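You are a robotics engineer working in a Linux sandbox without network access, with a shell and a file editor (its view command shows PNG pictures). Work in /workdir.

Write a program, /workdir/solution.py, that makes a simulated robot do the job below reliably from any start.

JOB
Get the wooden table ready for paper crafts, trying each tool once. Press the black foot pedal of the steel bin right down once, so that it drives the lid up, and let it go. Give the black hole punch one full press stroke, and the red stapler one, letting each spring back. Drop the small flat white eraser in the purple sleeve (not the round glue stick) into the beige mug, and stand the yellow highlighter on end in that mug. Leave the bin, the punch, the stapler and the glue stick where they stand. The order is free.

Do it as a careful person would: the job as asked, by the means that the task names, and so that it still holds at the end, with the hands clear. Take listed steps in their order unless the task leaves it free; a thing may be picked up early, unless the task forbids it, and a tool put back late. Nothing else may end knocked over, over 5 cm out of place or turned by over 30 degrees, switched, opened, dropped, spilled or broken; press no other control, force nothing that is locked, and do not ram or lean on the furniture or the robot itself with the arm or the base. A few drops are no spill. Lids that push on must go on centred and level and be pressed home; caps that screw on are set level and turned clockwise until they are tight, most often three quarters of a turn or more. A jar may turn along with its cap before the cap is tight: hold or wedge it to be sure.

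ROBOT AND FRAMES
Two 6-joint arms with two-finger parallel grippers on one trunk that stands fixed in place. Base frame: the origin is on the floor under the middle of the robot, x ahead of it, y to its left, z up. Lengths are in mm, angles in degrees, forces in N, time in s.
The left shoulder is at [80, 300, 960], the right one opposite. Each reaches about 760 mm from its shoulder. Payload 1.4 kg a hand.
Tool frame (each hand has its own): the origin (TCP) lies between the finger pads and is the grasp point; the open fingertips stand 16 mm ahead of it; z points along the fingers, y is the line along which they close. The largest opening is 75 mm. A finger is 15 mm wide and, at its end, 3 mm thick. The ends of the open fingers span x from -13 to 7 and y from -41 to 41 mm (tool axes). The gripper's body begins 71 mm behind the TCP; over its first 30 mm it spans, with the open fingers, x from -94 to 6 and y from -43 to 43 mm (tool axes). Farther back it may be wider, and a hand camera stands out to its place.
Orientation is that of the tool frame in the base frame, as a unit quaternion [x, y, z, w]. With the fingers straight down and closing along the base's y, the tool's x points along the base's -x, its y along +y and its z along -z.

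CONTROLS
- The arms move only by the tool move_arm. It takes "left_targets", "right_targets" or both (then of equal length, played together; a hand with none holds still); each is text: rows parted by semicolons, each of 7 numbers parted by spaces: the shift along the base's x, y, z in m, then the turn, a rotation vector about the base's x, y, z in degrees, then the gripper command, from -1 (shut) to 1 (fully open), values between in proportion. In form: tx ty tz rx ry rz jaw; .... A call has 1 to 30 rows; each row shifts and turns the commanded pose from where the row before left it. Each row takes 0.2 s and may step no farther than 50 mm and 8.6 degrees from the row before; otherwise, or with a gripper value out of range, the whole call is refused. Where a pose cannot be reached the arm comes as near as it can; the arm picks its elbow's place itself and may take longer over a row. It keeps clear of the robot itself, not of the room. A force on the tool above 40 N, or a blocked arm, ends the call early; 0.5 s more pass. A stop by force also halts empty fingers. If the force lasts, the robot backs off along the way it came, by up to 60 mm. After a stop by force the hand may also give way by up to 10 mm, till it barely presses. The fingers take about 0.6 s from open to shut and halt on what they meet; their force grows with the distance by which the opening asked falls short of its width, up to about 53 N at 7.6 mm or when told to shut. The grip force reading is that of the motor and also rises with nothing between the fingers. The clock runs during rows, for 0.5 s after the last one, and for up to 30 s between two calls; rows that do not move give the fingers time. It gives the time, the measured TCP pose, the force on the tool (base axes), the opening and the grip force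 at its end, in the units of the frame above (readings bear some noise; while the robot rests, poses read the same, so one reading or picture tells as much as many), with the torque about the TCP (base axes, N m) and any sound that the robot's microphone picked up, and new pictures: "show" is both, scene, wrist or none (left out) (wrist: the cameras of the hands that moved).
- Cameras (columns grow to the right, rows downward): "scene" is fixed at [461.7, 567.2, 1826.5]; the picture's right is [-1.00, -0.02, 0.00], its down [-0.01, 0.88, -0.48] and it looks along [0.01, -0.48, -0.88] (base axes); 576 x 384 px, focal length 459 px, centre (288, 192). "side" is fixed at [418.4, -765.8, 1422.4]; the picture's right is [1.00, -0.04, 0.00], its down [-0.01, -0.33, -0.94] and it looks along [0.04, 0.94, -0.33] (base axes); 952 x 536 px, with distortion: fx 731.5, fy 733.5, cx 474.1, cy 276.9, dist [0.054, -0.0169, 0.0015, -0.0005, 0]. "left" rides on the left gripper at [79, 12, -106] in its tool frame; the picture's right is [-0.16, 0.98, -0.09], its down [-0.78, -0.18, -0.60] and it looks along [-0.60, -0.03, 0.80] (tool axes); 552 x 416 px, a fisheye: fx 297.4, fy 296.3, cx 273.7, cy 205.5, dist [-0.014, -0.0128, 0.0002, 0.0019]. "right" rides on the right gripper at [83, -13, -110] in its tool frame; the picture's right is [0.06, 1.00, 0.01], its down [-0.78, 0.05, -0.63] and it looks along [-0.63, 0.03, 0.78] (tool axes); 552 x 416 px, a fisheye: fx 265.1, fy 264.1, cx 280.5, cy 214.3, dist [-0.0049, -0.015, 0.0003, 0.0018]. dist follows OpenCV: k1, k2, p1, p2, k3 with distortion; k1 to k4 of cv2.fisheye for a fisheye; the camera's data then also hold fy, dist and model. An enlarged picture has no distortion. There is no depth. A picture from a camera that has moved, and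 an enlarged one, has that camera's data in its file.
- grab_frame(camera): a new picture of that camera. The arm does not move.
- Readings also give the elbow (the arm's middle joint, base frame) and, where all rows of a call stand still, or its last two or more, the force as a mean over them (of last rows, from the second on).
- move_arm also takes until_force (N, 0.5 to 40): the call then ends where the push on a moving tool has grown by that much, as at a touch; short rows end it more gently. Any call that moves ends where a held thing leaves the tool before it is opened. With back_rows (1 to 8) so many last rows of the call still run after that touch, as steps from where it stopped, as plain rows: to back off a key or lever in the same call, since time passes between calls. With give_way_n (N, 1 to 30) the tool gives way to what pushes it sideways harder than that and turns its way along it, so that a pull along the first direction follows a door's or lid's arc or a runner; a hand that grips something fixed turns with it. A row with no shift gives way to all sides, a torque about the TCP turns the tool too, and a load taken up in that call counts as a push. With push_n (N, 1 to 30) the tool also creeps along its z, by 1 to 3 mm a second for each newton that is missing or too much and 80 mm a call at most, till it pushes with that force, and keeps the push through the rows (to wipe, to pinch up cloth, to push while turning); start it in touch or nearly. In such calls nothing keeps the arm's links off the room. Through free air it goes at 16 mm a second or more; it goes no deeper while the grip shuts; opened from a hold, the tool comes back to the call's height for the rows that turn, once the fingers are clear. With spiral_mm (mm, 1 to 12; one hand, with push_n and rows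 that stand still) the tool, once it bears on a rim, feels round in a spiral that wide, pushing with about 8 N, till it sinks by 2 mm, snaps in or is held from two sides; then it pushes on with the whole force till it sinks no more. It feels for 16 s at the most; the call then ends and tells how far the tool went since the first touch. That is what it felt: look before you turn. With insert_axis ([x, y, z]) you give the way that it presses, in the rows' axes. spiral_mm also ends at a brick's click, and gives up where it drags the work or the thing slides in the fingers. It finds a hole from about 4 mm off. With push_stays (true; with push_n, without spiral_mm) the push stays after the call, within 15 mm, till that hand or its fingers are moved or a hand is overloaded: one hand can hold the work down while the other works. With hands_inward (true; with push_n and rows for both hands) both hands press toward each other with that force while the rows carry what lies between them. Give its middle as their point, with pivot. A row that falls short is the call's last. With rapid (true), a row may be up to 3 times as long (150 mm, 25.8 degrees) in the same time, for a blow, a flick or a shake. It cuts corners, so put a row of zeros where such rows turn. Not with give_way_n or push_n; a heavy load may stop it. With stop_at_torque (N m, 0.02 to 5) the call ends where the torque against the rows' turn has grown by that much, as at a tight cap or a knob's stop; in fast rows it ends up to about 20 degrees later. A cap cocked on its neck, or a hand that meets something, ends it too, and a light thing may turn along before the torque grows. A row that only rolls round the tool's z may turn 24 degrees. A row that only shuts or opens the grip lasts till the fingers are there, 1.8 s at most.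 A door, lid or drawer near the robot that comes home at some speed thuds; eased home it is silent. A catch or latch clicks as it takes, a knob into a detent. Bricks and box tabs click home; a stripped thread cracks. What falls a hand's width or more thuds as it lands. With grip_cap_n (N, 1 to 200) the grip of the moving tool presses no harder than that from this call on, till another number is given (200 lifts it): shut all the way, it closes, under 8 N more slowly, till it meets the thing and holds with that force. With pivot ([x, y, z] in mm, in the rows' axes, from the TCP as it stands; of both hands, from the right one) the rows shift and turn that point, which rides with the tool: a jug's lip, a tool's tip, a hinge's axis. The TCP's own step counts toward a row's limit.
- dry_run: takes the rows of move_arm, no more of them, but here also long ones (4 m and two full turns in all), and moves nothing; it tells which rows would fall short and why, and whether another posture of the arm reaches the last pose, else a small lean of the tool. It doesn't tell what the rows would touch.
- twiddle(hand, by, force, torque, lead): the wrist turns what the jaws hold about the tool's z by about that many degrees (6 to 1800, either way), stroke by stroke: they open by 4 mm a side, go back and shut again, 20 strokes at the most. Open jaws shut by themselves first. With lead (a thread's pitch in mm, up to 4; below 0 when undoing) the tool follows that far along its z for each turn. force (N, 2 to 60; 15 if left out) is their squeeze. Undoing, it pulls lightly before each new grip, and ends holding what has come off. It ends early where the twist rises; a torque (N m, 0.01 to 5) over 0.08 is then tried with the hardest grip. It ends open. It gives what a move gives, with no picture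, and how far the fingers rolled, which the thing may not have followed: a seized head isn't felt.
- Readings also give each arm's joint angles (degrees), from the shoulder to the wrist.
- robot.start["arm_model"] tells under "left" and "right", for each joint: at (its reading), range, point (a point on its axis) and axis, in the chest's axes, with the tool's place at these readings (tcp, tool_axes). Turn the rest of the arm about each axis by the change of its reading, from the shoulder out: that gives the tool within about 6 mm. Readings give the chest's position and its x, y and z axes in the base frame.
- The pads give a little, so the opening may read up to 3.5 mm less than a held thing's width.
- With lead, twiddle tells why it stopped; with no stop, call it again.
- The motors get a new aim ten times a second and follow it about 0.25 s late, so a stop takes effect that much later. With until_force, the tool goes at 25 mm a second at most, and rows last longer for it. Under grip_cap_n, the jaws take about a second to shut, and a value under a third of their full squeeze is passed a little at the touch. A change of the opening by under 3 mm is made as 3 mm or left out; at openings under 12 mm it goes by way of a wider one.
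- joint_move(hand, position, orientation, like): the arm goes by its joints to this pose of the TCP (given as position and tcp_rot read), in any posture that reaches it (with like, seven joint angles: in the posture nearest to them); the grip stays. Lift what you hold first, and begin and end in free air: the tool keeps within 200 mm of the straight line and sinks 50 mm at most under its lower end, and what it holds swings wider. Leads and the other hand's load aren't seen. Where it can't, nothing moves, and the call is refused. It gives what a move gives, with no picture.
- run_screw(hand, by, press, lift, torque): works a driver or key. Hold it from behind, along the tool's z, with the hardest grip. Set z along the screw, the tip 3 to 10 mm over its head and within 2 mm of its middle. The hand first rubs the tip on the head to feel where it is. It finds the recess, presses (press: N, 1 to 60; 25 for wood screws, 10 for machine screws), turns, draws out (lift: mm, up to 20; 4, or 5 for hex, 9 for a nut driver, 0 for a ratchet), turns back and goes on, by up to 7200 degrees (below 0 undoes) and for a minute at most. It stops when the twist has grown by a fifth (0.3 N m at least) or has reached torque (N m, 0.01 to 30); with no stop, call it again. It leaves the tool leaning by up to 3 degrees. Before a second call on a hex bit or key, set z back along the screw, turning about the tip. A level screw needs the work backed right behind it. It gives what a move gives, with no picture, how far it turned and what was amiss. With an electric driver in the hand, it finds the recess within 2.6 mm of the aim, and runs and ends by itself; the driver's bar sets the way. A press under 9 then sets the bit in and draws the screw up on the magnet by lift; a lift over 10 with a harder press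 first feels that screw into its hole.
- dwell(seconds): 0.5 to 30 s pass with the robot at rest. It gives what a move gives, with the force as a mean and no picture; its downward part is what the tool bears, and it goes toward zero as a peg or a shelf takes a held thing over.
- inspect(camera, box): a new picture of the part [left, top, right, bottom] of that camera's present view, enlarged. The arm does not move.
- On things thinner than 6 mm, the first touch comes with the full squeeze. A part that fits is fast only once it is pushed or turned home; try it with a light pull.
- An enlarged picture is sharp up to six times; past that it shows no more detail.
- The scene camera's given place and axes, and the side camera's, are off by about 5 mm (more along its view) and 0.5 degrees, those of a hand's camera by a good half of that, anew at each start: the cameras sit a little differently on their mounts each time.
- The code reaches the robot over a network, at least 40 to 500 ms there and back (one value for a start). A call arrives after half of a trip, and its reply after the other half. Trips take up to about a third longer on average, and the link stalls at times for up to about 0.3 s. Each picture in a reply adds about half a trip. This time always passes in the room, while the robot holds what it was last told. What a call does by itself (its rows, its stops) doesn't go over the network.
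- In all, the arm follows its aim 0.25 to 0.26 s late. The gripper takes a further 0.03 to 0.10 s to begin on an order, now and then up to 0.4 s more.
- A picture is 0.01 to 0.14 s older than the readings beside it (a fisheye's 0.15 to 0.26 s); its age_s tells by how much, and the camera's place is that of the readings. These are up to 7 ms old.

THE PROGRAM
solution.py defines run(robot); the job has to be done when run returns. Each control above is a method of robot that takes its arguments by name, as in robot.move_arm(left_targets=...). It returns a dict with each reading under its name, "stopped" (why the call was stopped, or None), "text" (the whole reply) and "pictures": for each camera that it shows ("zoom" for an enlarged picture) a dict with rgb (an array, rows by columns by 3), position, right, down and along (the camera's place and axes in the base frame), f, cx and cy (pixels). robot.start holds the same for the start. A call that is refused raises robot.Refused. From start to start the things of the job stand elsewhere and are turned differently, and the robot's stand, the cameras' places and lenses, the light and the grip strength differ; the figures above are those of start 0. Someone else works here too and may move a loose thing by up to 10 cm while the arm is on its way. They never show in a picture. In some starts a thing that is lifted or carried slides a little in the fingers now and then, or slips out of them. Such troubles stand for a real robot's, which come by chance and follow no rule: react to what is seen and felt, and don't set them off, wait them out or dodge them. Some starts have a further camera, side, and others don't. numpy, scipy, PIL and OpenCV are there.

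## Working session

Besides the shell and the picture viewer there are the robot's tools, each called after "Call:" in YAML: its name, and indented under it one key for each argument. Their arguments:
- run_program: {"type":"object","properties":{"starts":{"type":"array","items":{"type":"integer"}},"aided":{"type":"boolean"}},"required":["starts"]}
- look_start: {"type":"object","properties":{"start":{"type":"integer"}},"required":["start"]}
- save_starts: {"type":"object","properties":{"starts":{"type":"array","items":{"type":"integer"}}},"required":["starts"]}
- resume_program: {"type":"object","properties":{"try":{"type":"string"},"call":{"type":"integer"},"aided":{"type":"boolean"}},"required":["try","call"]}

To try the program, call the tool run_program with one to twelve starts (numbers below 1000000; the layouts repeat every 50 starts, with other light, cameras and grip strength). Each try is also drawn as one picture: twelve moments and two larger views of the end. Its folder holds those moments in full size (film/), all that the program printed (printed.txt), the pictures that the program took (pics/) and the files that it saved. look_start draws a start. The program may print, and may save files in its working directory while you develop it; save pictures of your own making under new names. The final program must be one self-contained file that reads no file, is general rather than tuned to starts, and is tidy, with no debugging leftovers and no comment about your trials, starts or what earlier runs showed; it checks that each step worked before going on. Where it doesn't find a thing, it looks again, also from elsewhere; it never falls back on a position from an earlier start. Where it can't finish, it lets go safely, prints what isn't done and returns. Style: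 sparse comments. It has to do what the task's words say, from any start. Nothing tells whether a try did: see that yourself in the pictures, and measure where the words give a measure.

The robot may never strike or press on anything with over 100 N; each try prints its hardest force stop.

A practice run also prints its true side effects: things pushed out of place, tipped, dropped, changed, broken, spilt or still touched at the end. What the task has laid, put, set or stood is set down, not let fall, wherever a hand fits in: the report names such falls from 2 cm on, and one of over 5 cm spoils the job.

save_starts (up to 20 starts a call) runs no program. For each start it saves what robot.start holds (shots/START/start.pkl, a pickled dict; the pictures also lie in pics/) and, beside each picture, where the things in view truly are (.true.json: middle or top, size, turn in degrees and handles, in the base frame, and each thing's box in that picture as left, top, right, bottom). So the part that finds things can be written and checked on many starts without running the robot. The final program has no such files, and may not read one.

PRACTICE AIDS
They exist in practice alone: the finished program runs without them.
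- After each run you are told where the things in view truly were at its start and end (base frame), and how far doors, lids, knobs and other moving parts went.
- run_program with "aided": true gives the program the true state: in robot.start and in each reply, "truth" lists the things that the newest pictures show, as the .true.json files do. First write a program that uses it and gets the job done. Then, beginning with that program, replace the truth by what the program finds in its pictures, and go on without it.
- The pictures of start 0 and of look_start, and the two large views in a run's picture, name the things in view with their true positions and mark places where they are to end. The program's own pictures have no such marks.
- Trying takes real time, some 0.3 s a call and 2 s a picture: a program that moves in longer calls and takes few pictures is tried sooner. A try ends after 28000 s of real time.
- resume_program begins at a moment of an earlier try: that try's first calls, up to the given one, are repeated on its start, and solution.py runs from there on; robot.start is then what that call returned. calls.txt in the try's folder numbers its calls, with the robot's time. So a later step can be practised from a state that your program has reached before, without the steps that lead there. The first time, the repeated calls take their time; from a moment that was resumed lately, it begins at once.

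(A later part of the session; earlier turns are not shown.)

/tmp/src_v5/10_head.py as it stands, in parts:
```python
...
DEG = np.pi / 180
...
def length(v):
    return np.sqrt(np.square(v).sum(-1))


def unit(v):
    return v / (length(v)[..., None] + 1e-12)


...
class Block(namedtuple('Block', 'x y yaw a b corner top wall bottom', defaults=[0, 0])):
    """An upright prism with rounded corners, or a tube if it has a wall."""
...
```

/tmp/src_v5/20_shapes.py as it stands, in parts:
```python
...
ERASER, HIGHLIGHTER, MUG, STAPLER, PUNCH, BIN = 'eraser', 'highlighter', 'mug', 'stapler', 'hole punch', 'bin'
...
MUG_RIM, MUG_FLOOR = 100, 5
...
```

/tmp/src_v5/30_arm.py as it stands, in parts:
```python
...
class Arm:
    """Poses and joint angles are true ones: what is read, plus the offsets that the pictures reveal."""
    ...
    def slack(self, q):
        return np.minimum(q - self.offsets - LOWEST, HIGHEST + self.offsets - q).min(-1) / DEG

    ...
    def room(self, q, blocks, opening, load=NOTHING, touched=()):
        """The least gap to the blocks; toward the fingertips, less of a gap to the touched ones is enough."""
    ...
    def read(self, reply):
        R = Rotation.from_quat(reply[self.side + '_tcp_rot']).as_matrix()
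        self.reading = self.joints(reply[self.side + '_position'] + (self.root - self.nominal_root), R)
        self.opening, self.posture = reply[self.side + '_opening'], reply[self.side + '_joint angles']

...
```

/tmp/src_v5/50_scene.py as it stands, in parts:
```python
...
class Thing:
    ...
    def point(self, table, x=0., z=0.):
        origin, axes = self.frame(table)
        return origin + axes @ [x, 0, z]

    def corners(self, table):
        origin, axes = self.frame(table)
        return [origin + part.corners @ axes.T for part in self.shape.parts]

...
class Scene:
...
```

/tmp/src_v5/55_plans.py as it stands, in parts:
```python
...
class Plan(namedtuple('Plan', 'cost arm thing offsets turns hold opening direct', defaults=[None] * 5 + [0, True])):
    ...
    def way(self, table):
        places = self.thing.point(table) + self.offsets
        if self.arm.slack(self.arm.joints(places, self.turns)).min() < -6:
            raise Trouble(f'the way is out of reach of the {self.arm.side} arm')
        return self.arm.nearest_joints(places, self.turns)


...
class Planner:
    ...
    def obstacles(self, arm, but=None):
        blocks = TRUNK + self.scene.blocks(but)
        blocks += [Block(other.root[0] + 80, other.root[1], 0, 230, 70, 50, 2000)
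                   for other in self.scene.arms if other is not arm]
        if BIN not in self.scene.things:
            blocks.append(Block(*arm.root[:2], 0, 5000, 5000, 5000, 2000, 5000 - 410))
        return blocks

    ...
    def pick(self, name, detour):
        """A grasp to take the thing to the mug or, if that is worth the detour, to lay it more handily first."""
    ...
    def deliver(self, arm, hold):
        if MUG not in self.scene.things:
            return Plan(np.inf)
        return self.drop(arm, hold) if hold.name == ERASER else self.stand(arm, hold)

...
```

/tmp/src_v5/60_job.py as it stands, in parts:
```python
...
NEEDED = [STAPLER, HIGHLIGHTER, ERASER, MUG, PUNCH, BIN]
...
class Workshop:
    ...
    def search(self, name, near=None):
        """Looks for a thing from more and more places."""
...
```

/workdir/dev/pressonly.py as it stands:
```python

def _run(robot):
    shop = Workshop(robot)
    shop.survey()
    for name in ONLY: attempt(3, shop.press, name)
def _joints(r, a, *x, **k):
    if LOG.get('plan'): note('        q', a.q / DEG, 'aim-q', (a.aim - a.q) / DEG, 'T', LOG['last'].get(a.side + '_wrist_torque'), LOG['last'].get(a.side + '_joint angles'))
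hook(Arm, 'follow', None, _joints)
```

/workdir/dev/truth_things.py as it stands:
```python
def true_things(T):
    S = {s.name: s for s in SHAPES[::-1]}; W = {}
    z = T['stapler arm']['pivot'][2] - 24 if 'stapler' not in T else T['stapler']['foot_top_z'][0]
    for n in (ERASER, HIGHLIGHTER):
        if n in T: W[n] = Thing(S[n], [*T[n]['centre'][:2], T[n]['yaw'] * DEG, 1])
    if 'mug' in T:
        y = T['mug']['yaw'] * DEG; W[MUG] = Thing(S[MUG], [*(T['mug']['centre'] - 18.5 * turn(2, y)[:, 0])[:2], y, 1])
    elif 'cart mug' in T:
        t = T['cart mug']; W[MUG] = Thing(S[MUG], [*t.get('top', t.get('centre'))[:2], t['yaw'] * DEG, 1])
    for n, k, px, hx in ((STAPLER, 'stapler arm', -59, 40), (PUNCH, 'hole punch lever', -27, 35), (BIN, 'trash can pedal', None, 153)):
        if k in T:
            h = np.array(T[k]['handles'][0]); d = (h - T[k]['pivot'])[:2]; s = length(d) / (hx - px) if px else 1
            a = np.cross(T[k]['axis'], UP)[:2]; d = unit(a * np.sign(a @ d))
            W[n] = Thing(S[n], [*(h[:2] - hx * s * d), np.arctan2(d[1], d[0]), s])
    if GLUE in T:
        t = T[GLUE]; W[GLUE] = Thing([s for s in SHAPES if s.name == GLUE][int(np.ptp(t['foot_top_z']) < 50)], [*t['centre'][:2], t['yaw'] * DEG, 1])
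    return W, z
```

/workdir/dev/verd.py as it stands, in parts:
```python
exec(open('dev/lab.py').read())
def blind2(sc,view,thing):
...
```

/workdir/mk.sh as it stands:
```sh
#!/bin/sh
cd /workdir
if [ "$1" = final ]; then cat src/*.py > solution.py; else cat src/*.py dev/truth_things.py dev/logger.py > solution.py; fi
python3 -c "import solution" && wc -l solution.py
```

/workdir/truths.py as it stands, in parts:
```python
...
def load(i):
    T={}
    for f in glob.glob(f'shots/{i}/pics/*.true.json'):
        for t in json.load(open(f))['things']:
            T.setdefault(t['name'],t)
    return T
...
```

```bash
cd /workdir && cat > dev/leans.py <<'E'
exec(open('dev/lab.py').read())
src=open('src/55_plans.py').read()
a,b=sys.argv[1:3]
assert a in src
exec(src.replace(a,b))
seen=set();rng=np.random.default_rng(1);O=[]
for f in sorted(glob.glob('runs/0*/log.pkl'))[::-1]:
    k=int(f.split('start')[1].split('/')[0])%50
    if k in seen: continue
    L=pickle.load(open(f,'rb'));T={}
    for v in L['views'][:10][::-1]: T.update(v[3])
    try: W,z=true_things(T)
    except KeyError: continue
    if not all(n in W for n in NEEDED) or 'start' not in L or length(W[MUG].place[:2]-W[HIGHLIGHTER].place[:2])<60: continue
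    seen.add(k);r=types.SimpleNamespace(start=L['start']);sc=Scene([Arm(r,s) for s in('left','right')]);sc.state[0]=z;del W[ERASER];sc.things=W
    sc.on_table=[c for t in W.values() for c in t.corners(z)];pl=Planner(sc)
    d=unit(W[MUG].point(0)-[60,300,0]);y=np.arctan2(d[1],d[0])+rng.normal(0,.3);s=rng.choice([-1,1])*rng.uniform(6,17)
    pl.in_mug=[Block(-s*np.sin(y),s*np.cos(y),y,31,11,0,MUG_RIM,0,-MUG_RIM)]
    p=pl.pick(HIGHLIGHTER,50)
    if not p.direct or not np.isfinite(p.cost): O.append((k,'lay'));continue
    q=pl.deliver(p.arm,p.hold);up=-q.turns[-1]@q.hold.axis;w=q.way(z)
    O.append((k,f'{np.arccos(min(up[2],1))/DEG:.0f}/h{p.hold.angle/DEG:.0f}/r{p.arm.room(w[-1],pl.obstacles(p.arm,HIGHLIGHTER),33):.0f}/s{p.arm.slack(w[-1]):.0f}'))
print(b,*[f'{k}:{s}' for k,s in sorted(O)])
E
(python3 dev/leans.py ".mean(1) / 25" ".mean(1) / 25" & python3 dev/leans.py ".mean(1) / 25" ".mean(1) / 10"; wait)
```

```text
.mean(1) / 25 0:6/h30/r14/s65 1:lay 2:lay 3:8/h20/r14/s74 4:lay 5:2/h30/r14/s34 6:3/h20/r13/s46 7:5/h20/r14/s50 8:lay 9:3/h30/r17/s73 10:lay 11:lay 12:5/h30/r17/s67 13:lay 14:lay 15:5/h20/r13/s40 16:lay 17:lay 18:3/h30/r14/s50 19:2/h20/r13/s43 20:lay 21:6/h10/r12/s49 22:lay 23:3/h30/r16/s54 24:2/h20/r15/s31 25:lay 26:lay 27:2/h20/r15/s44 28:lay 29:lay 30:lay 31:lay 32:2/h30/r17/s51 33:3/h30/r15/s36 34:3/h30/r15/s39 35:5/h20/r13/s49 36:3/h20/r11/s49 37:lay
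.mean(1) / 10 0:3/h30/r12/s49 1:lay 2:lay 3:3/h20/r12/s49 4:lay 5:3/h30/r13/s34 6:3/h20/r13/s47 7:3/h30/r11/s67 8:lay 9:3/h30/r17/s49 10:lay 11:3/h20/r12/s25 12:0/h30/r11/s51 13:lay 14:lay 15:3/h20/r11/s40 16:lay 17:lay 18:3/h30/r13/s50 19:3/h20/r14/s43 20:lay 21:2/h10/r11/s28 22:lay 23:2/h20/r12/s69 24:3/h20/r15/s32 25:lay 26:lay 27:3/h20/r16/s29 28:lay 29:lay 30:lay 31:lay 32:2/h30/r16/s67 33:0/h30/r11/s37 34:2/h20/r12/s34 35:2/h20/r11/s21 36:2/h20/r10/s50 37:lay
```

```bash
cd /workdir && sed -i 's|\.mean(1) / 25|.mean(1) / 10|' src/55_plans.py && ./mk.sh final && cp solution.py /tmp/final_v6.py && rm -rf /tmp/src_v6 && cp -r src /tmp/src_v6; diff /tmp/final_v5.py solution.py
```

```text
1511 solution.py
1091c1091
<         cost = (toppling[..., None] * resting ** 2).mean(1) / 25 + (lean / DEG) ** 2 / 40 + length(feet) ** 2 / 120
---
>         cost = (toppling[..., None] * resting ** 2).mean(1) / 10 + (lean / DEG) ** 2 / 40 + length(feet) ** 2 / 120
```

Call:
run_program:
  starts: [500,503,506,509,512,515,521,525,528,532,537,580]

```text
start 500: the program ran to its end; ended at 233 s after 154 calls; force stops 0; side effects: none; picture: runs/061_start500/film.png
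truly, at the start (base frame, mm): trash can pedal middle [644.0, -54.0, 939.0], turned to -0.0 degrees (shut 0.0, open 6.0); hole punch lever middle [677.0, 106.0, 954.0], turned to -0.0 degrees (shut 0.0, open 16.0); stapler arm middle [541.0, 18.0, 943.0], turned to -0.0 degrees (shut 0.0, open 9.0); eraser middle [484.0, 173.0, 906.0], turned -16.0 degrees; cart mug top [611.0, 245.0, 905.0], turned -121.0 degrees; highlighter middle [487.0, 368.0, 909.0], turned -131.0 degrees; mug middle [601.0, 229.0, 950.0], turned -121.0 degrees; stapler middle [541.0, 19.0, 917.0], turned -103.0 degrees; hole punch middle [683.0, 98.0, 918.0], turned -144.0 degrees
truly, at the end (base frame, mm): trash can pedal middle [643.0, -54.0, 939.0], turned to -0.0 degrees (shut 0.0, open 6.0); hole punch lever middle [677.0, 106.0, 954.0], turned to -0.0 degrees (shut 0.0, open 16.0); stapler arm middle [541.0, 18.0, 943.0], turned to -0.0 degrees (shut 0.0, open 9.0); eraser middle [612.0, 229.0, 911.0], turned 19.0 degrees; cart mug top [611.0, 245.0, 905.0], turned -121.0 degrees; highlighter middle [608.0, 262.0, 966.0], turned -40.0 degrees; mug middle [601.0, 229.0, 950.0], turned -121.0 degrees; stapler middle [541.0, 19.0, 917.0], turned -103.0 degrees
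truly, parts that move: trash can pedal turns from 0 (shut) to 6 (open) degrees: -0 at the start, -0 to 6.5 on the way, -0 at the end; hole punch lever turns from 0 (shut) to 16 (open) degrees: -0 at the start, -0 to 16 on the way, -0 at the end; stapler arm turns from 0 (shut) to 9 (open) degrees: -0 at the start, -0 to 9 on the way, -0 at the end; trash can lid turns from 0 (shut) to 94 (open) degrees: -0 at the start, -0 to 20.7 on the way, -0 at the end
Done.

start 503: the program ran to its end; ended at 204 s after 136 calls; force stops 0; side effects: none; picture: runs/061_start503/film.png
truly, at the start (base frame, mm): trash can pedal middle [626.0, -131.0, 930.0], turned to -0.0 degrees (shut 0.0, open 6.0); hole punch lever middle [712.0, 115.0, 944.0], turned to -0.0 degrees (shut 0.0, open 16.0); stapler arm middle [571.0, 41.0, 930.0], turned to -0.0 degrees (shut 0.0, open 9.0); eraser middle [507.0, 141.0, 896.0], turned -117.0 degrees; cart mug top [594.0, 285.0, 896.0], turned -47.0 degrees; highlighter middle [539.0, 432.0, 899.0], turned 63.0 degrees; mug middle [606.0, 272.0, 941.0], turned -47.0 degrees; stapler middle [571.0, 42.0, 906.0], turned -87.0 degrees; hole punch middle [717.0, 123.0, 908.0], turned -30.0 degrees; trash can middle [775.0, -120.0, 1063.0], turned -85.0 degrees
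truly, at the end (base frame, mm): trash can pedal middle [626.0, -131.0, 930.0], turned to -0.0 degrees (shut 0.0, open 6.0); hole punch lever middle [712.0, 115.0, 944.0], turned to -0.0 degrees (shut 0.0, open 16.0); stapler arm middle [571.0, 41.0, 930.0], turned to -0.0 degrees (shut 0.0, open 9.0); eraser middle [590.0, 289.0, 907.0], turned 104.0 degrees; cart mug top [594.0, 285.0, 896.0], turned -47.0 degrees; highlighter middle [617.0, 284.0, 957.0], turned -27.0 degrees; mug middle [606.0, 272.0, 941.0], turned -47.0 degrees; stapler middle [571.0, 42.0, 906.0], turned -86.0 degrees
truly, parts that move: trash can pedal turns from 0 (shut) to 6 (open) degrees: -0 at the start, -0 to 6.5 on the way, -0 at the end; hole punch lever turns from 0 (shut) to 16 (open) degrees: -0 at the start, -0 to 16 on the way, -0 at the end; stapler arm turns from 0 (shut) to 9 (open) degrees: -0 at the start, -0 to 9 on the way, -0 at the end; trash can lid turns from 0 (shut) to 94 (open) degrees: -0 at the start, -0 to 23.8 on the way, -0 at the end
Done.

start 506: the program ran to its end; ended at 269 s after 151 calls; force stops 0; side effects: none; picture: runs/061_start506/film.png
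truly, at the start (base frame, mm): trash can pedal middle [662.0, -318.0, 932.0], turned to -0.0 degrees (shut 0.0, open 6.0); hole punch lever middle [724.0, 61.0, 950.0], turned to -0.0 degrees (shut 0.0, open 16.0); stapler arm middle [573.0, -10.0, 933.0], turned to -0.0 degrees (shut 0.0, open 9.0); eraser middle [534.0, 152.0, 898.0], turned 156.0 degrees; highlighter middle [550.0, 285.0, 901.0], turned 62.0 degrees; mug middle [655.0, 196.0, 943.0], turned -4.0 degrees; stapler middle [572.0, -9.0, 908.0], turned -52.0 degrees; trash can middle [771.0, -215.0, 1065.0], turned -47.0 degrees; hole punch middle [729.0, 70.0, 911.0], turned -30.0 degrees
truly, at the end (base frame, mm): trash can pedal middle [662.0, -318.0, 932.0], turned to -0.0 degrees (shut 0.0, open 6.0); hole punch lever middle [724.0, 61.0, 950.0], turned to -0.0 degrees (shut 0.0, open 16.0); stapler arm middle [573.0, -10.0, 933.0], turned to -0.0 degrees (shut 0.0, open 9.0); eraser middle [638.0, 213.0, 903.0], turned -176.0 degrees; cart mug top [636.0, 197.0, 898.0], turned -4.0 degrees; highlighter middle [644.0, 187.0, 959.0], turned -49.0 degrees; mug middle [655.0, 196.0, 943.0], turned -4.0 degrees; stapler middle [572.0, -9.0, 908.0], turned -52.0 degrees
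truly, parts that move: trash can pedal turns from 0 (shut) to 6 (open) degrees: -0 at the start, -0 to 6.5 on the way, -0 at the end; hole punch lever turns from 0 (shut) to 16 (open) degrees: -0 at the start, -0 to 16 on the way, -0 at the end; stapler arm turns from 0 (shut) to 9 (open) degrees: -0 at the start, -0 to 9 on the way, -0 at the end; trash can lid turns from 0 (shut) to 94 (open) degrees: -0 at the start, -0 to 24.8 on the way, -0 at the end
Done.

start 509: the program ran to its end; ended at 339 s after 170 calls; force stops 0; side effects: none; picture: runs/061_start509/film.png
truly, at the start (base frame, mm): trash can pedal middle [590.0, -171.0, 942.0], turned to -0.0 degrees (shut 0.0, open 6.0); hole punch lever middle [682.0, 57.0, 957.0], turned to -0.0 degrees (shut 0.0, open 16.0); stapler arm middle [549.0, -15.0, 947.0], turned to -0.0 degrees (shut 0.0, open 9.0); eraser middle [466.0, 107.0, 909.0], turned 47.0 degrees; cart mug top [606.0, 246.0, 908.0], turned 66.0 degrees; highlighter middle [563.0, 356.0, 912.0], turned -125.0 degrees; mug middle [613.0, 263.0, 953.0], turned 66.0 degrees; stapler middle [548.0, -14.0, 920.0], turned -63.0 degrees
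truly, at the end (base frame, mm): trash can pedal middle [590.0, -171.0, 942.0], turned to -0.0 degrees (shut 0.0, open 6.0); hole punch lever middle [682.0, 57.0, 957.0], turned to -0.0 degrees (shut 0.0, open 16.0); stapler arm middle [548.0, -15.0, 947.0], turned to -0.0 degrees (shut 0.0, open 9.0); eraser middle [608.0, 246.0, 914.0], turned -162.0 degrees; cart mug top [606.0, 246.0, 908.0], turned 66.0 degrees; highlighter middle [624.0, 223.0, 969.0], turned -55.0 degrees; mug middle [613.0, 263.0, 953.0], turned 66.0 degrees; stapler middle [548.0, -14.0, 920.0], turned -63.0 degrees
truly, parts that move: trash can pedal turns from 0 (shut) to 6 (open) degrees: -0 at the start, -0 to 6.5 on the way, -0 at the end; hole punch lever turns from 0 (shut) to 16 (open) degrees: -0 at the start, -0 to 16 on the way, -0 at the end; stapler arm turns from 0 (shut) to 9 (open) degrees: -0 at the start, -0 to 9 on the way, -0 at the end; trash can lid turns from 0 (shut) to 94 (open) degrees: -0 at the start, -0 to 23 on the way, -0 at the end
Done.

start 512: the program ran to its end; ended at 206 s after 147 calls; force stops 0; side effects: none; picture: runs/061_start512/film.png
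truly, at the start (base frame, mm): trash can pedal middle [618.0, 372.0, 945.0], turned to -0.0 degrees (shut 0.0, open 6.0); hole punch lever middle [423.0, 691.0, 962.0], turned to -0.0 degrees (shut 0.0, open 16.0); stapler arm middle [366.0, 529.0, 946.0], turned to -0.0 degrees (shut 0.0, open 9.0); eraser middle [260.0, 600.0, 911.0], turned -85.0 degrees; highlighter middle [48.0, 852.0, 914.0], turned 14.0 degrees; stapler middle [364.0, 530.0, 921.0], turned -13.0 degrees; trash can middle [603.0, 522.0, 1078.0], turned 6.0 degrees; hole punch middle [433.0, 693.0, 924.0], turned -79.0 degrees
truly, at the end (base frame, mm): trash can pedal middle [618.0, 372.0, 945.0], turned to -0.0 degrees (shut 0.0, open 6.0); hole punch lever middle [423.0, 691.0, 962.0], turned to -0.0 degrees (shut 0.0, open 16.0); stapler arm middle [366.0, 529.0, 946.0], turned to -0.0 degrees (shut 0.0, open 9.0); eraser middle [249.0, 823.0, 916.0], turned -149.0 degrees; cart mug top [251.0, 813.0, 911.0], turned 162.0 degrees; highlighter middle [251.0, 790.0, 972.0], turned 167.0 degrees; stapler middle [364.0, 530.0, 921.0], turned -13.0 degrees; trash can middle [603.0, 522.0, 1078.0], turned 6.0 degrees; hole punch middle [433.0, 693.0, 924.0], turned -79.0 degrees; trash can lid middle [603.0, 521.0, 1269.0], turned to -0.0 degrees (shut 0.0, open 94.0)
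truly, parts that move: trash can pedal turns from 0 (shut) to 6 (open) degrees: -0 at the start, -0 to 6.5 on the way, -0 at the end; hole punch lever turns from 0 (shut) to 16 (open) degrees: -0 at the start, -0 to 16 on the way, -0 at the end; stapler arm turns from 0 (shut) to 9 (open) degrees: -0 at the start, -0 to 9 on the way, -0 at the end; trash can lid turns from 0 (shut) to 94 (open) degrees: -0 at the start, -0 to 19.6 on the way, -0 at the end
Done.

start 515: the program ran to its end; ended at 227 s after 151 calls; force stops 0; side effects: none; picture: runs/061_start515/film.png
truly, at the start (base frame, mm): trash can pedal middle [483.0, -360.0, 949.0], turned to -0.0 degrees (shut 0.0, open 6.0); hole punch lever middle [605.0, -33.0, 966.0], turned to -0.0 degrees (shut 0.0, open 16.0); stapler arm middle [443.0, -78.0, 948.0], turned to -0.0 degrees (shut 0.0, open 9.0); eraser middle [496.0, 52.0, 916.0], turned -108.0 degrees; cart mug top [568.0, 118.0, 915.0], turned 38.0 degrees; highlighter middle [535.0, 249.0, 918.0], turned 73.0 degrees; mug middle [582.0, 129.0, 960.0], turned 38.0 degrees; trash can middle [605.0, -274.0, 1082.0], turned -55.0 degrees; stapler middle [443.0, -77.0, 925.0], turned -87.0 degrees; glue stick middle [711.0, 150.0, 959.0], turned 109.0 degrees
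truly, at the end (base frame, mm): trash can pedal middle [483.0, -360.0, 949.0], turned to -0.0 degrees (shut 0.0, open 6.0); hole punch lever middle [605.0, -33.0, 966.0], turned to -0.0 degrees (shut 0.0, open 16.0); stapler arm middle [443.0, -78.0, 948.0], turned to -0.0 degrees (shut 0.0, open 9.0); eraser middle [572.0, 108.0, 921.0], turned 32.0 degrees; cart mug top [568.0, 118.0, 915.0], turned 38.0 degrees; highlighter middle [545.0, 130.0, 976.0], turned -8.0 degrees; stapler middle [443.0, -77.0, 925.0], turned -87.0 degrees; trash can middle [605.0, -274.0, 1082.0], turned -55.0 degrees; mug middle [582.0, 129.0, 960.0], turned 38.0 degrees; trash can lid middle [604.0, -274.0, 1273.0], turned to -0.0 degrees (shut 0.0, open 94.0); hole punch middle [614.0, -38.0, 928.0], turned -123.0 degrees
truly, parts that move: trash can pedal turns from 0 (shut) to 6 (open) degrees: -0 at the start, -0 to 6.5 on the way, -0 at the end; hole punch lever turns from 0 (shut) to 16 (open) degrees: -0 at the start, -0 to 16 on the way, -0 at the end; stapler arm turns from 0 (shut) to 9 (open) degrees: -0 at the start, -0 to 9 on the way, -0 at the end; trash can lid turns from 0 (shut) to 94 (open) degrees: -0 at the start, -0 to 41.1 on the way, -0 at the end
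Done.

start 521: the program ran to its end; ended at 263 s after 141 calls; force stops 0; side effects: none; picture: runs/061_start521/film.png
truly, at the start (base frame, mm): trash can pedal middle [519.0, -279.0, 935.0], turned to -0.0 degrees (shut 0.0, open 6.0); hole punch lever middle [598.0, -131.0, 952.0], turned to -0.0 degrees (shut 0.0, open 16.0); stapler arm middle [453.0, -201.0, 935.0], turned to -0.0 degrees (shut 0.0, open 9.0); eraser middle [428.0, -25.0, 902.0], turned 117.0 degrees; cart mug top [484.0, 72.0, 901.0], turned 4.0 degrees; highlighter middle [478.0, 241.0, 905.0], turned -111.0 degrees; mug middle [502.0, 74.0, 946.0], turned 4.0 degrees; stapler middle [453.0, -199.0, 911.0], turned -78.0 degrees; trash can middle [632.0, -377.0, 1069.0], turned -131.0 degrees
truly, at the end (base frame, mm): trash can pedal middle [519.0, -279.0, 935.0], turned to -0.0 degrees (shut 0.0, open 6.0); hole punch lever middle [598.0, -131.0, 952.0], turned to -0.0 degrees (shut 0.0, open 16.0); stapler arm middle [453.0, -201.0, 935.0], turned to -0.0 degrees (shut 0.0, open 9.0); eraser middle [500.0, 73.0, 907.0], turned 113.0 degrees; cart mug top [484.0, 72.0, 901.0], turned 4.0 degrees; highlighter middle [467.0, 73.0, 962.0], turned -25.0 degrees; stapler middle [453.0, -199.0, 911.0], turned -78.0 degrees; mug middle [502.0, 74.0, 946.0], turned 4.0 degrees; trash can middle [632.0, -377.0, 1069.0], turned -131.0 degrees; hole punch middle [607.0, -136.0, 914.0], turned -121.0 degrees; trash can lid middle [632.0, -377.0, 1259.0], turned to -0.0 degrees (shut 0.0, open 94.0)
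truly, parts that move: trash can pedal turns from 0 (shut) to 6 (open) degrees: -0 at the start, -0 to 6.5 on the way, -0 at the end; hole punch lever turns from 0 (shut) to 16 (open) degrees: -0 at the start, -0 to 16 on the way, -0 at the end; stapler arm turns from 0 (shut) to 9 (open) degrees: -0 at the start, -0 to 9 on the way, -0 at the end; trash can lid turns from 0 (shut) to 94 (open) degrees: -0 at the start, -0 to 22.3 on the way, -0 at the end
Done.

start 525: the program ran to its end; ended at 262 s after 168 calls; force stops 0; side effects: none; picture: runs/061_start525/film.png
truly, at the start (base frame, mm): trash can pedal middle [620.0, -123.0, 933.0], turned to -0.0 degrees (shut 0.0, open 6.0); hole punch lever middle [626.0, 31.0, 948.0], turned to -0.0 degrees (shut 0.0, open 16.0); stapler arm middle [494.0, -26.0, 938.0], turned to -0.0 degrees (shut 0.0, open 9.0); eraser middle [411.0, 135.0, 900.0], turned -94.0 degrees; cart mug top [537.0, 177.0, 899.0], turned 17.0 degrees; highlighter middle [557.0, 371.0, 902.0], turned 170.0 degrees; mug middle [554.0, 182.0, 944.0], turned 17.0 degrees; stapler middle [494.0, -24.0, 911.0], turned -85.0 degrees; trash can middle [703.0, -248.0, 1066.0], turned -146.0 degrees; hole punch middle [636.0, 29.0, 912.0], turned -102.0 degrees
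truly, at the end (base frame, mm): trash can pedal middle [620.0, -124.0, 933.0], turned to -0.0 degrees (shut 0.0, open 6.0); hole punch lever middle [626.0, 31.0, 948.0], turned to -0.0 degrees (shut 0.0, open 16.0); stapler arm middle [494.0, -26.0, 938.0], turned to -0.0 degrees (shut 0.0, open 9.0); eraser middle [541.0, 186.0, 905.0], turned -34.0 degrees; cart mug top [537.0, 177.0, 899.0], turned 17.0 degrees; highlighter middle [532.0, 160.0, 960.0], turned -70.0 degrees; mug middle [554.0, 182.0, 944.0], turned 17.0 degrees; stapler middle [494.0, -24.0, 911.0], turned -85.0 degrees; trash can middle [703.0, -248.0, 1066.0], turned -146.0 degrees
truly, parts that move: trash can pedal turns from 0 (shut) to 6 (open) degrees: -0 at the start, -0 to 6.5 on the way, -0 at the end; hole punch lever turns from 0 (shut) to 16 (open) degrees: -0 at the start, -0 to 16 on the way, -0 at the end; stapler arm turns from 0 (shut) to 9 (open) degrees: -0 at the start, -0 to 9 on the way, -0 at the end; trash can lid turns from 0 (shut) to 94 (open) degrees: -0 at the start, -0 to 21.5 on the way, -0 at the end
Done.

start 528: the program ran to its end; ended at 259 s after 163 calls; force stops 0; side effects: none; picture: runs/061_start528/film.png
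truly, at the start (base frame, mm): trash can pedal middle [610.0, -243.0, 937.0], turned to -0.0 degrees (shut 0.0, open 6.0); hole punch lever middle [669.0, 123.0, 954.0], turned to -0.0 degrees (shut 0.0, open 16.0); stapler arm middle [511.0, 40.0, 937.0], turned to -0.0 degrees (shut 0.0, open 9.0); eraser middle [449.0, 157.0, 904.0], turned 19.0 degrees; cart mug top [562.0, 244.0, 903.0], turned 17.0 degrees; highlighter middle [470.0, 301.0, 907.0], turned 19.0 degrees; mug middle [580.0, 249.0, 948.0], turned 17.0 degrees; stapler middle [511.0, 41.0, 913.0], turned -123.0 degrees; hole punch middle [676.0, 130.0, 916.0], turned -45.0 degrees
truly, at the end (base frame, mm): trash can pedal middle [610.0, -243.0, 937.0], turned to -0.0 degrees (shut 0.0, open 6.0); hole punch lever middle [669.0, 123.0, 954.0], turned to -0.0 degrees (shut 0.0, open 16.0); stapler arm middle [511.0, 40.0, 937.0], turned to -0.0 degrees (shut 0.0, open 9.0); eraser middle [573.0, 258.0, 909.0], turned -46.0 degrees; cart mug top [562.0, 244.0, 903.0], turned 17.0 degrees; highlighter middle [556.0, 236.0, 964.0], turned 44.0 degrees; mug middle [580.0, 249.0, 948.0], turned 17.0 degrees; stapler middle [511.0, 41.0, 913.0], turned -123.0 degrees
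truly, parts that move: trash can pedal turns from 0 (shut) to 6 (open) degrees: -0 at the start, -0 to 6.5 on the way, -0 at the end; hole punch lever turns from 0 (shut) to 16 (open) degrees: -0 at the start, -0 to 16 on the way, -0 at the end; stapler arm turns from 0 (shut) to 9 (open) degrees: -0 at the start, -0 to 9 on the way, -0 at the end; trash can lid turns from 0 (shut) to 94 (open) degrees: -0 at the start, -0 to 17.6 on the way, -0 at the end
Done.

start 532: the program ran to its end; ended at 238 s after 148 calls; force stops 0; side effects: none; picture: runs/061_start532/film.png
truly, at the start (base frame, mm): trash can pedal middle [625.0, -144.0, 929.0], turned to -0.0 degrees (shut 0.0, open 6.0); hole punch lever middle [709.0, 102.0, 948.0], turned to -0.0 degrees (shut 0.0, open 16.0); stapler arm middle [560.0, 0.0, 929.0], turned to -0.0 degrees (shut 0.0, open 9.0); eraser middle [495.0, 145.0, 896.0], turned 160.0 degrees; cart mug top [601.0, 258.0, 895.0], turned 75.0 degrees; highlighter middle [549.0, 366.0, 899.0], turned -127.0 degrees; mug middle [606.0, 276.0, 940.0], turned 75.0 degrees; stapler middle [560.0, 1.0, 905.0], turned -92.0 degrees; trash can middle [774.0, -137.0, 1063.0], turned -88.0 degrees
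truly, at the end (base frame, mm): trash can pedal middle [625.0, -144.0, 929.0], turned to -0.0 degrees (shut 0.0, open 6.0); hole punch lever middle [709.0, 102.0, 948.0], turned to -0.0 degrees (shut 0.0, open 16.0); stapler arm middle [560.0, -1.0, 929.0], turned to -0.0 degrees (shut 0.0, open 9.0); eraser middle [600.0, 248.0, 901.0], turned -175.0 degrees; cart mug top [601.0, 258.0, 895.0], turned 75.0 degrees; highlighter middle [615.0, 274.0, 956.0], turned 32.0 degrees; mug middle [606.0, 276.0, 940.0], turned 75.0 degrees; stapler middle [561.0, 1.0, 905.0], turned -92.0 degrees
truly, parts that move: trash can pedal turns from 0 (shut) to 6 (open) degrees: -0 at the start, -0 to 6.5 on the way, -0 at the end; hole punch lever turns from 0 (shut) to 16 (open) degrees: -0 at the start, -0 to 16 on the way, -0 at the end; stapler arm turns from 0 (shut) to 9 (open) degrees: -0 at the start, -0 to 9 on the way, -0 at the end; trash can lid turns from 0 (shut) to 94 (open) degrees: -0 at the start, -0 to 23.6 on the way, -0 at the end
Done.

start 537: the program ran to its end; ended at 298 s after 164 calls; force stops 0; side effects: none; picture: runs/061_start537/film.png
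truly, at the start (base frame, mm): trash can pedal middle [560.0, -113.0, 946.0], turned to -0.0 degrees (shut 0.0, open 6.0); hole punch lever middle [696.0, 77.0, 961.0], turned to -0.0 degrees (shut 0.0, open 16.0); stapler arm middle [549.0, 4.0, 951.0], turned to -0.0 degrees (shut 0.0, open 9.0); eraser middle [494.0, 151.0, 913.0], turned 74.0 degrees; cart mug top [580.0, 273.0, 912.0], turned -66.0 degrees; highlighter middle [561.0, 421.0, 916.0], turned -150.0 degrees; mug middle [587.0, 256.0, 957.0], turned -66.0 degrees; trash can middle [675.0, -209.0, 1080.0], turned -130.0 degrees; stapler middle [550.0, 5.0, 924.0], turned -142.0 degrees
truly, at the end (base frame, mm): trash can pedal middle [560.0, -113.0, 946.0], turned to -0.0 degrees (shut 0.0, open 6.0); hole punch lever middle [696.0, 77.0, 961.0], turned to -0.0 degrees (shut 0.0, open 16.0); stapler arm middle [549.0, 4.0, 951.0], turned to -0.0 degrees (shut 0.0, open 9.0); eraser middle [582.0, 284.0, 923.0], turned 146.0 degrees; cart mug top [580.0, 273.0, 912.0], turned -66.0 degrees; highlighter middle [572.0, 270.0, 973.0], turned 36.0 degrees; mug middle [587.0, 256.0, 957.0], turned -66.0 degrees; stapler middle [550.0, 5.0, 924.0], turned -142.0 degrees; trash can middle [675.0, -209.0, 1080.0], turned -130.0 degrees
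truly, parts that move: trash can pedal turns from 0 (shut) to 6 (open) degrees: -0 at the start, -0 to 6.5 on the way, -0 at the end; hole punch lever turns from 0 (shut) to 16 (open) degrees: -0 at the start, -0 to 16 on the way, -0 at the end; stapler arm turns from 0 (shut) to 9 (open) degrees: -0 at the start, -0 to 9 on the way, -0 at the end; trash can lid turns from 0 (shut) to 94 (open) degrees: -0 at the start, -0 to 16 on the way, -0 at the end
Done.

start 580: the program ran to its end; ended at 323 s after 170 calls; force stops 0; side effects: none; picture: runs/061_start580/film.png
truly, at the start (base frame, mm): trash can pedal middle [704.0, -402.0, 944.0], turned to -0.0 degrees (shut 0.0, open 6.0); hole punch lever middle [759.0, 15.0, 960.0], turned to -0.0 degrees (shut 0.0, open 16.0); stapler arm middle [609.0, -68.0, 949.0], turned to -0.0 degrees (shut 0.0, open 9.0); eraser middle [545.0, 50.0, 911.0], turned 116.0 degrees; cart mug top [716.0, 183.0, 910.0], turned 54.0 degrees; highlighter middle [529.0, 308.0, 914.0], turned -29.0 degrees; stapler middle [610.0, -67.0, 922.0], turned -127.0 degrees; mug middle [726.0, 198.0, 955.0], turned 54.0 degrees; trash can middle [813.0, -299.0, 1078.0], turned -47.0 degrees
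truly, at the end (base frame, mm): trash can pedal middle [704.0, -402.0, 944.0], turned to -0.0 degrees (shut 0.0, open 6.0); hole punch lever middle [760.0, 16.0, 960.0], turned to -0.0 degrees (shut 0.0, open 16.0); stapler arm middle [609.0, -68.0, 949.0], turned to -0.0 degrees (shut 0.0, open 9.0); eraser middle [714.0, 162.0, 916.0], turned 170.0 degrees; cart mug top [716.0, 183.0, 910.0], turned 54.0 degrees; highlighter middle [719.0, 188.0, 971.0], turned 8.0 degrees; stapler middle [610.0, -67.0, 922.0], turned -127.0 degrees
truly, parts that move: trash can pedal turns from 0 (shut) to 6 (open) degrees: -0 at the start, -0 to 6.5 on the way, -0 at the end; hole punch lever turns from 0 (shut) to 16 (open) degrees: -0 at the start, -0 to 14.6 on the way, -0 at the end; stapler arm turns from 0 (shut) to 9 (open) degrees: -0 at the start, -0 to 9 on the way, -0 at the end; trash can lid turns from 0 (shut) to 94 (open) degrees: -0 at the start, -0 to 38.2 on the way, -0 at the end
Done.
```

```bash
cd /workdir && ./mk.sh; cat dev/pressonly.py >> solution.py; echo "ONLY = [BIN, PUNCH]" >> solution.py
```

```text
1618 solution.py
```

Call:
run_program:
  starts: [580]
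  aided: true

```text
start 580: the program ran to its end; ended at 127 s after 63 calls; force stops 0; side effects: none; picture: runs/062_start580/film.png
truly, at the start (base frame, mm): trash can pedal middle [704.0, -402.0, 944.0], turned to -0.0 degrees (shut 0.0, open 6.0); hole punch lever middle [759.0, 15.0, 960.0], turned to -0.0 degrees (shut 0.0, open 16.0); stapler arm middle [609.0, -68.0, 949.0], turned to -0.0 degrees (shut 0.0, open 9.0); eraser middle [545.0, 50.0, 911.0], turned 116.0 degrees; cart mug top [716.0, 183.0, 910.0], turned 54.0 degrees; highlighter middle [529.0, 308.0, 914.0], turned -29.0 degrees; stapler middle [610.0, -67.0, 922.0], turned -127.0 degrees; mug middle [726.0, 198.0, 955.0], turned 54.0 degrees; trash can middle [813.0, -299.0, 1078.0], turned -47.0 degrees
truly, at the end (base frame, mm): trash can pedal middle [704.0, -402.0, 944.0], turned to -0.0 degrees (shut 0.0, open 6.0); hole punch lever middle [760.0, 16.0, 960.0], turned to -0.0 degrees (shut 0.0, open 16.0); stapler arm middle [609.0, -68.0, 949.0], turned to -0.0 degrees (shut 0.0, open 9.0); eraser middle [545.0, 50.0, 911.0], turned 116.0 degrees; cart mug top [716.0, 183.0, 910.0], turned 54.0 degrees; highlighter middle [529.0, 308.0, 914.0], turned -29.0 degrees; hole punch middle [764.0, 24.0, 923.0], turned -29.0 degrees; stapler middle [610.0, -67.0, 922.0], turned -127.0 degrees; mug middle [726.0, 198.0, 955.0], turned 54.0 degrees; glue stick middle [849.0, 201.0, 955.0], turned 170.0 degrees; trash can middle [813.0, -299.0, 1078.0], turned -47.0 degrees; stack of napkins middle [1020.0, 103.0, 1000.0], turned 92.0 degrees; napkin holder middle [1020.0, 103.0, 980.0], turned 92.0 degrees; trash can lid middle [812.0, -300.0, 1268.0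], turned to -0.0 degrees (shut 0.0, open 94.0)
truly, parts that move: trash can pedal turns from 0 (shut) to 6 (open) degrees: -0 at the start, -0 to 6.5 on the way, -0 at the end; hole punch lever turns from 0 (shut) to 16 (open) degrees: -0 at the start, -0 to 14.2 on the way, -0 at the end; stapler arm turns from 0 (shut) to 9 (open) degrees: -0 at the start, -0 to -0 on the way, -0 at the end; trash can lid turns from 0 (shut) to 94 (open) degrees: -0 at the start, -0 to 13.3 on the way, -0 at the end
```

```bash
cd /workdir && awk '/plan hole/,/depths hole/' runs/062_start580/notes.txt | sed -E 's/ +/ /g' | cut -c1-125 | tail -22; grep "plan hole" runs/062_start580/notes.txt
```

```text
[51|12] at [-3.6 -1.8 20.6] rot 1 lag 1 aimz -7 open 0.0 [-11.8, 4.0, -1.9] -0.0 F=[] 
[51|12] q [ -19.3 63.1 35. 21.3 -3.5 -102.8] aim-q [-0.4 1.3 -1.5 0.9 0.2 -0.3] T [0.03, -0.13, -0.03] [19.4, 62.4, 0.0, 35.3
[52|12] at [ 0.9 0.7 13.6] rot 1 lag 1 aimz -12 open 0.0 [0.0, 0.7, 2.2] -0.0 F=[] 
[52|12] q [ -19.7 63.7 35.7 19.9 -3.5 -103. ] aim-q [-0.4 0.8 0.4 -0.4 0.6 -0.3] T [0.04, 0.05, -0.04] [19.8, 63.0, 0.0, 35.8
[54|13] at [0.6 4.6 1.2] rot 3 lag 3 aimz -16 open 0.0 [6.3, -1.5, 3.2] -0.0 F=[] 
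[54|13] q [ -19.7 63.7 40. 13.8 -3.5 -103.2] aim-q [-0.2 0.4 0.7 1.5 0.5 -0.1] T [0.07, 0.11, -0.03] [19.8, 63.1, 0.0, 40.0, 
[55|13] at [ 0.1 1.5 -0.8] rot 1 lag 8 aimz -46 open 0.0 [-5.1, 1.8, 1.5] 0.8 F=[3.5] 
[55|13] q [ -19.7 63.8 38.6 16.9 -3.3 -103.2] aim-q [-0.2 1.3 1. 6.1 0.1 0.9] T [-0.07, -0.13, -0.04] [19.8, 63.1, 0.0, 38.9,
[56|13] at [ 1.9 -0. -4.4] rot 0 lag 13 aimz -77 open 0.0 [-2.2, 2.0, 4.4] 2.3 F=[6.] 
[56|13] q [ -19.8 63.6 39.2 17.2 -3.3 -103. ] aim-q [-0.3 2.4 2.4 8.3 0.1 1.2] T [-0.07, -0.13, -0.02] [19.9, 62.8, 0.0, 39.6
[57|13] at [ 4. -1.3 -10.3] rot 0 lag 18 aimz -106 open 0.0 [7.4, -2.3, 8.9] 5.8 F=[8.5] 
[57|13] q [ -19.9 63.2 40.9 16.2 -3.3 -103. ] aim-q [-0.2 3.9 2.7 11.5 0.2 1.8] T [0.05, -0.07, 0.02] [20.1, 62.6, 0.0, 41.2,
[58|13] at [ 5. -2.1 -14.5] rot 1 lag 24 aimz -137 open 0.0 [7.6, -1.9, 10.4] 7.9 F=[11.] 
[58|13] q [ -20. 62.4 43.9 13.5 -3.3 -103. ] aim-q [-0.2 5.7 2.4 15.9 0.7 2.3] T [0.04, -0.12, 0.0] [20.1, 61.8, 0.0, 44.0, 1
[59|13] at [ 5.6 -2.4 -19.6] rot 1 lag 29 aimz -164 open 0.0 [2.3, -0.8, 12.2] 10.8 F=[13.5] 
[59|13] q [ -20.1 62.4 45. 12.5 -3.1 -102.9] aim-q [-0.2 6.8 3.4 18.9 1. 2.7] T [0.02, -0.17, 0.06] [20.2, 61.8, 0.0, 45.0, 1
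[60|13] at [ 6.7 -2.9 -23.9] rot 1 lag 34 aimz -191 open 0.0 [-3.1, 1.2, 15.0] 13.1 F=[16.] 
[60|13] q [ -20.2 62.5 45.3 12.5 -2.9 -102.7] aim-q [-0.1 7.7 5.7 20.8 1.2 2.9] T [-0.03, -0.34, 0.01] [20.3, 62.0, 0.0, 45.2
[61|13] ODD heard: thud
[61|13] at [ 7. -3.2 -27.3] rot 1 lag 35 aimz -195 open 0.0 [-3.2, 1.5, 14.8] 14.2 F=[16.3 21.5] 
[61|13] q [ -20.3 62.5 46.1 11.7 -2.9 -102.7] aim-q [-0. 7.7 6.4 20.9 1.6 3. ] T [-0.06, -0.35, -0.05] [20.4, 61.9, 0.0, 46.3
[61|13] depths hole punch [-1.8 -0.9 2.4 3.7 6. 7.6 10.5]
[50|12] plan hole punch left cost 108 tilt 60 bank -57 None True  [ -19.7   63.8   37.8   18.5   -3.2 -103.1]
```

```bash
cd /workdir && grep -l "blocked" runs/*/notes.txt runs/*/printed.txt 2>/dev/null | head -12; grep -h -B1 "blocked" runs/*/notes.txt | sed -E 's/ +/ /g' | cut -c1-200 | head -8; python3 - <<'E'
import glob,re,collections
C=collections.defaultdict(list)
for f in sorted(glob.glob('runs/0[3-9]*/notes.txt')):
    cur=None;snd=None
    for l in open(f):
        m=re.search(r'plan (bin|hole punch|stapler) ',l)
        if m: cur=m[1];heard=[]
        if 'heard' in l: snd=l.split('heard:')[1].split()[0]
        m=re.search(r'lag (\d+) aimz \S+ open \S+ \[.*?\] (\S+) .*F=\[(.+)\]',l)
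        if m and cur and snd: heard.append((snd,m[2],len(m[3].split())))
        if '   at' in l: snd=None
        if 'depths' in l and cur: C[cur].append(heard[0] if heard else None);cur=None
for k,v in C.items(): print(k,len(v),collections.Counter(v).most_common(14))
E
```

```text
runs/010_start1/notes.txt
runs/023_start86/notes.txt
runs/029_start230/notes.txt
runs/006_start1/printed.txt
runs/006_start2/printed.txt
runs/007_start4/printed.txt
runs/010_start1/printed.txt
runs/013_start1/printed.txt
runs/014_start1/printed.txt
runs/023_start86/printed.txt
runs/029_start230/printed.txt
[61|13] at [ 8.6 2.5 -24.9] rot 1 lag 32 aimz -179 open 0.0 [3.2, -1.6, 14.8] 16.0 F=16 
[62|13] TROUBLE the left arm stopped (stopped in row 8 (left hand): the arm was blocked; the commanded pose is now the measured one)
--
[63|14] at [10.6 -1.5 8.6] rot 2 lag 9 aimz 39 open 0.0 [2.5, -1.5, 0.5] -0.0 F=[] 
[63|14] TROUBLE the left arm stopped in row 9 (left hand): the arm was blocked; the commanded pose is now the measured one
--
[40|10] at [ 8.6 -2.8 7. ] rot 1 lag 8 aimz 42 open 0.0 [14.2, -5.5, 1.5] -0.0 F=[] 
[40|10] TROUBLE the left arm stopped in row 8 (left hand): the arm was blocked (hand on something outside); the commanded pose is now the measured one
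bin 61 [(('click', '6.5', 1), 23), (None, 16), (('click', '6.3', 1), 3), (('click', '4.4', 1), 2), (('click', '6.0', 1), 2), (('click', '5.3', 1), 2), (('click', '6.1', 1), 2), (('click', '6.5', 2), 2), (('click', '5.8', 1), 1), (('click', '5.7', 1), 1), (('click', '5.4', 1), 1), (('click', '6.2', 1), 1), (('click', '5.6', 1), 1), (('click', '5.1', 1), 1)]
hole punch 61 [(('thud', '16.0', 1), 25), (None, 17), (('thud', '15.6', 1), 4), (('thud', '15.7', 1), 3), (('thud', '15.5', 1), 3), (('thud', '15.9', 1), 2), (('thud', '14.9', 1), 2), (('thud', '15.8', 1), 1), (('thud', '-0.0', 2), 1), (('thud', '14.2', 1), 1), (('thud', '15.2', 1), 1), (('thud', '14.2', 2), 1)]
stapler 58 [(('thud', '9.0', 1), 30), (None, 17), (('thud', '8.8', 1), 3), (('thud', '8.5', 1), 2), (('thud', '8.7', 1), 2), (('thud', '8.1', 1), 1), (('thud', '8.4', 1), 1), (('thud', '8.3', 1), 1), (('thud', '8.6', 1), 1)]
```

```bash
cd /workdir && python3 - <<'E'
import glob,re,collections
C=collections.defaultdict(list);N=collections.defaultdict(list)
for f in sorted(glob.glob('runs/0[3-9]*/notes.txt')):
    cur=None;snd=None
    for l in open(f):
        m=re.search(r'plan (bin|hole punch|stapler) ',l)
        if m: cur=m[1];heard=False;before=0
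        if 'heard' in l and cur: heard=True
        m=re.search(r'lag (\d+) aimz \S+ open \S+ \[.*?\] (-?[\d.]+) .*F=\[(.+)\]',l)
        if m and cur and not heard: before=max(before,float(m[2]))
        if 'depths' in l and cur:
            (C if heard else N)[cur].append(before if heard else f[5:8]);cur=None
for k,v in C.items(): print(k,sorted(v)[-14:],collections.Counter(N[k]))
E
grep -h "heard" runs/062_start580/notes.txt; python3 -c "
import pickle;L=pickle.load(open('runs/062_start580/log.pkl','rb'));print([k for k in L['last']])"
```

```text
bin [2.5, 2.5, 2.6, 2.6, 2.6, 2.8, 2.9, 3.0, 3.0, 3.1, 3.2, 3.4, 3.4, 3.6] Counter({'030': 12, '036': 4})
hole punch [13.3, 13.3, 13.7, 13.8, 13.8, 13.9, 13.9, 14.1, 14.2, 14.3, 14.3, 14.6, 14.8, 14.8] Counter({'030': 12, '036': 4, '055': 1})
stapler [7.8, 7.8, 7.8, 7.8, 7.9, 7.9, 8.0, 8.1, 8.1, 8.2, 8.3, 8.3, 8.3, 8.4] Counter({'030': 12, '036': 4, '043': 1})
[41|10] ODD heard: click
[45|10] ODD heard: thud
[61|13] ODD heard: thud
['stopped', 'text', 'clock', 'left_position', 'left_tcp_rot', 'left_ft_force', 'left_wrist_torque', 'left_opening', 'left_finger_force', 'left_joint angles', 'left_elbow', 'right_position', 'right_tcp_rot', 'right_ft_force', 'right_wrist_torque', 'right_opening', 'right_finger_force', 'right_joint angles', 'right_elbow', "left joints allow a turn about the tool's z of", 'chest position', 'chest axes', 'truth', 'pictures']
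```

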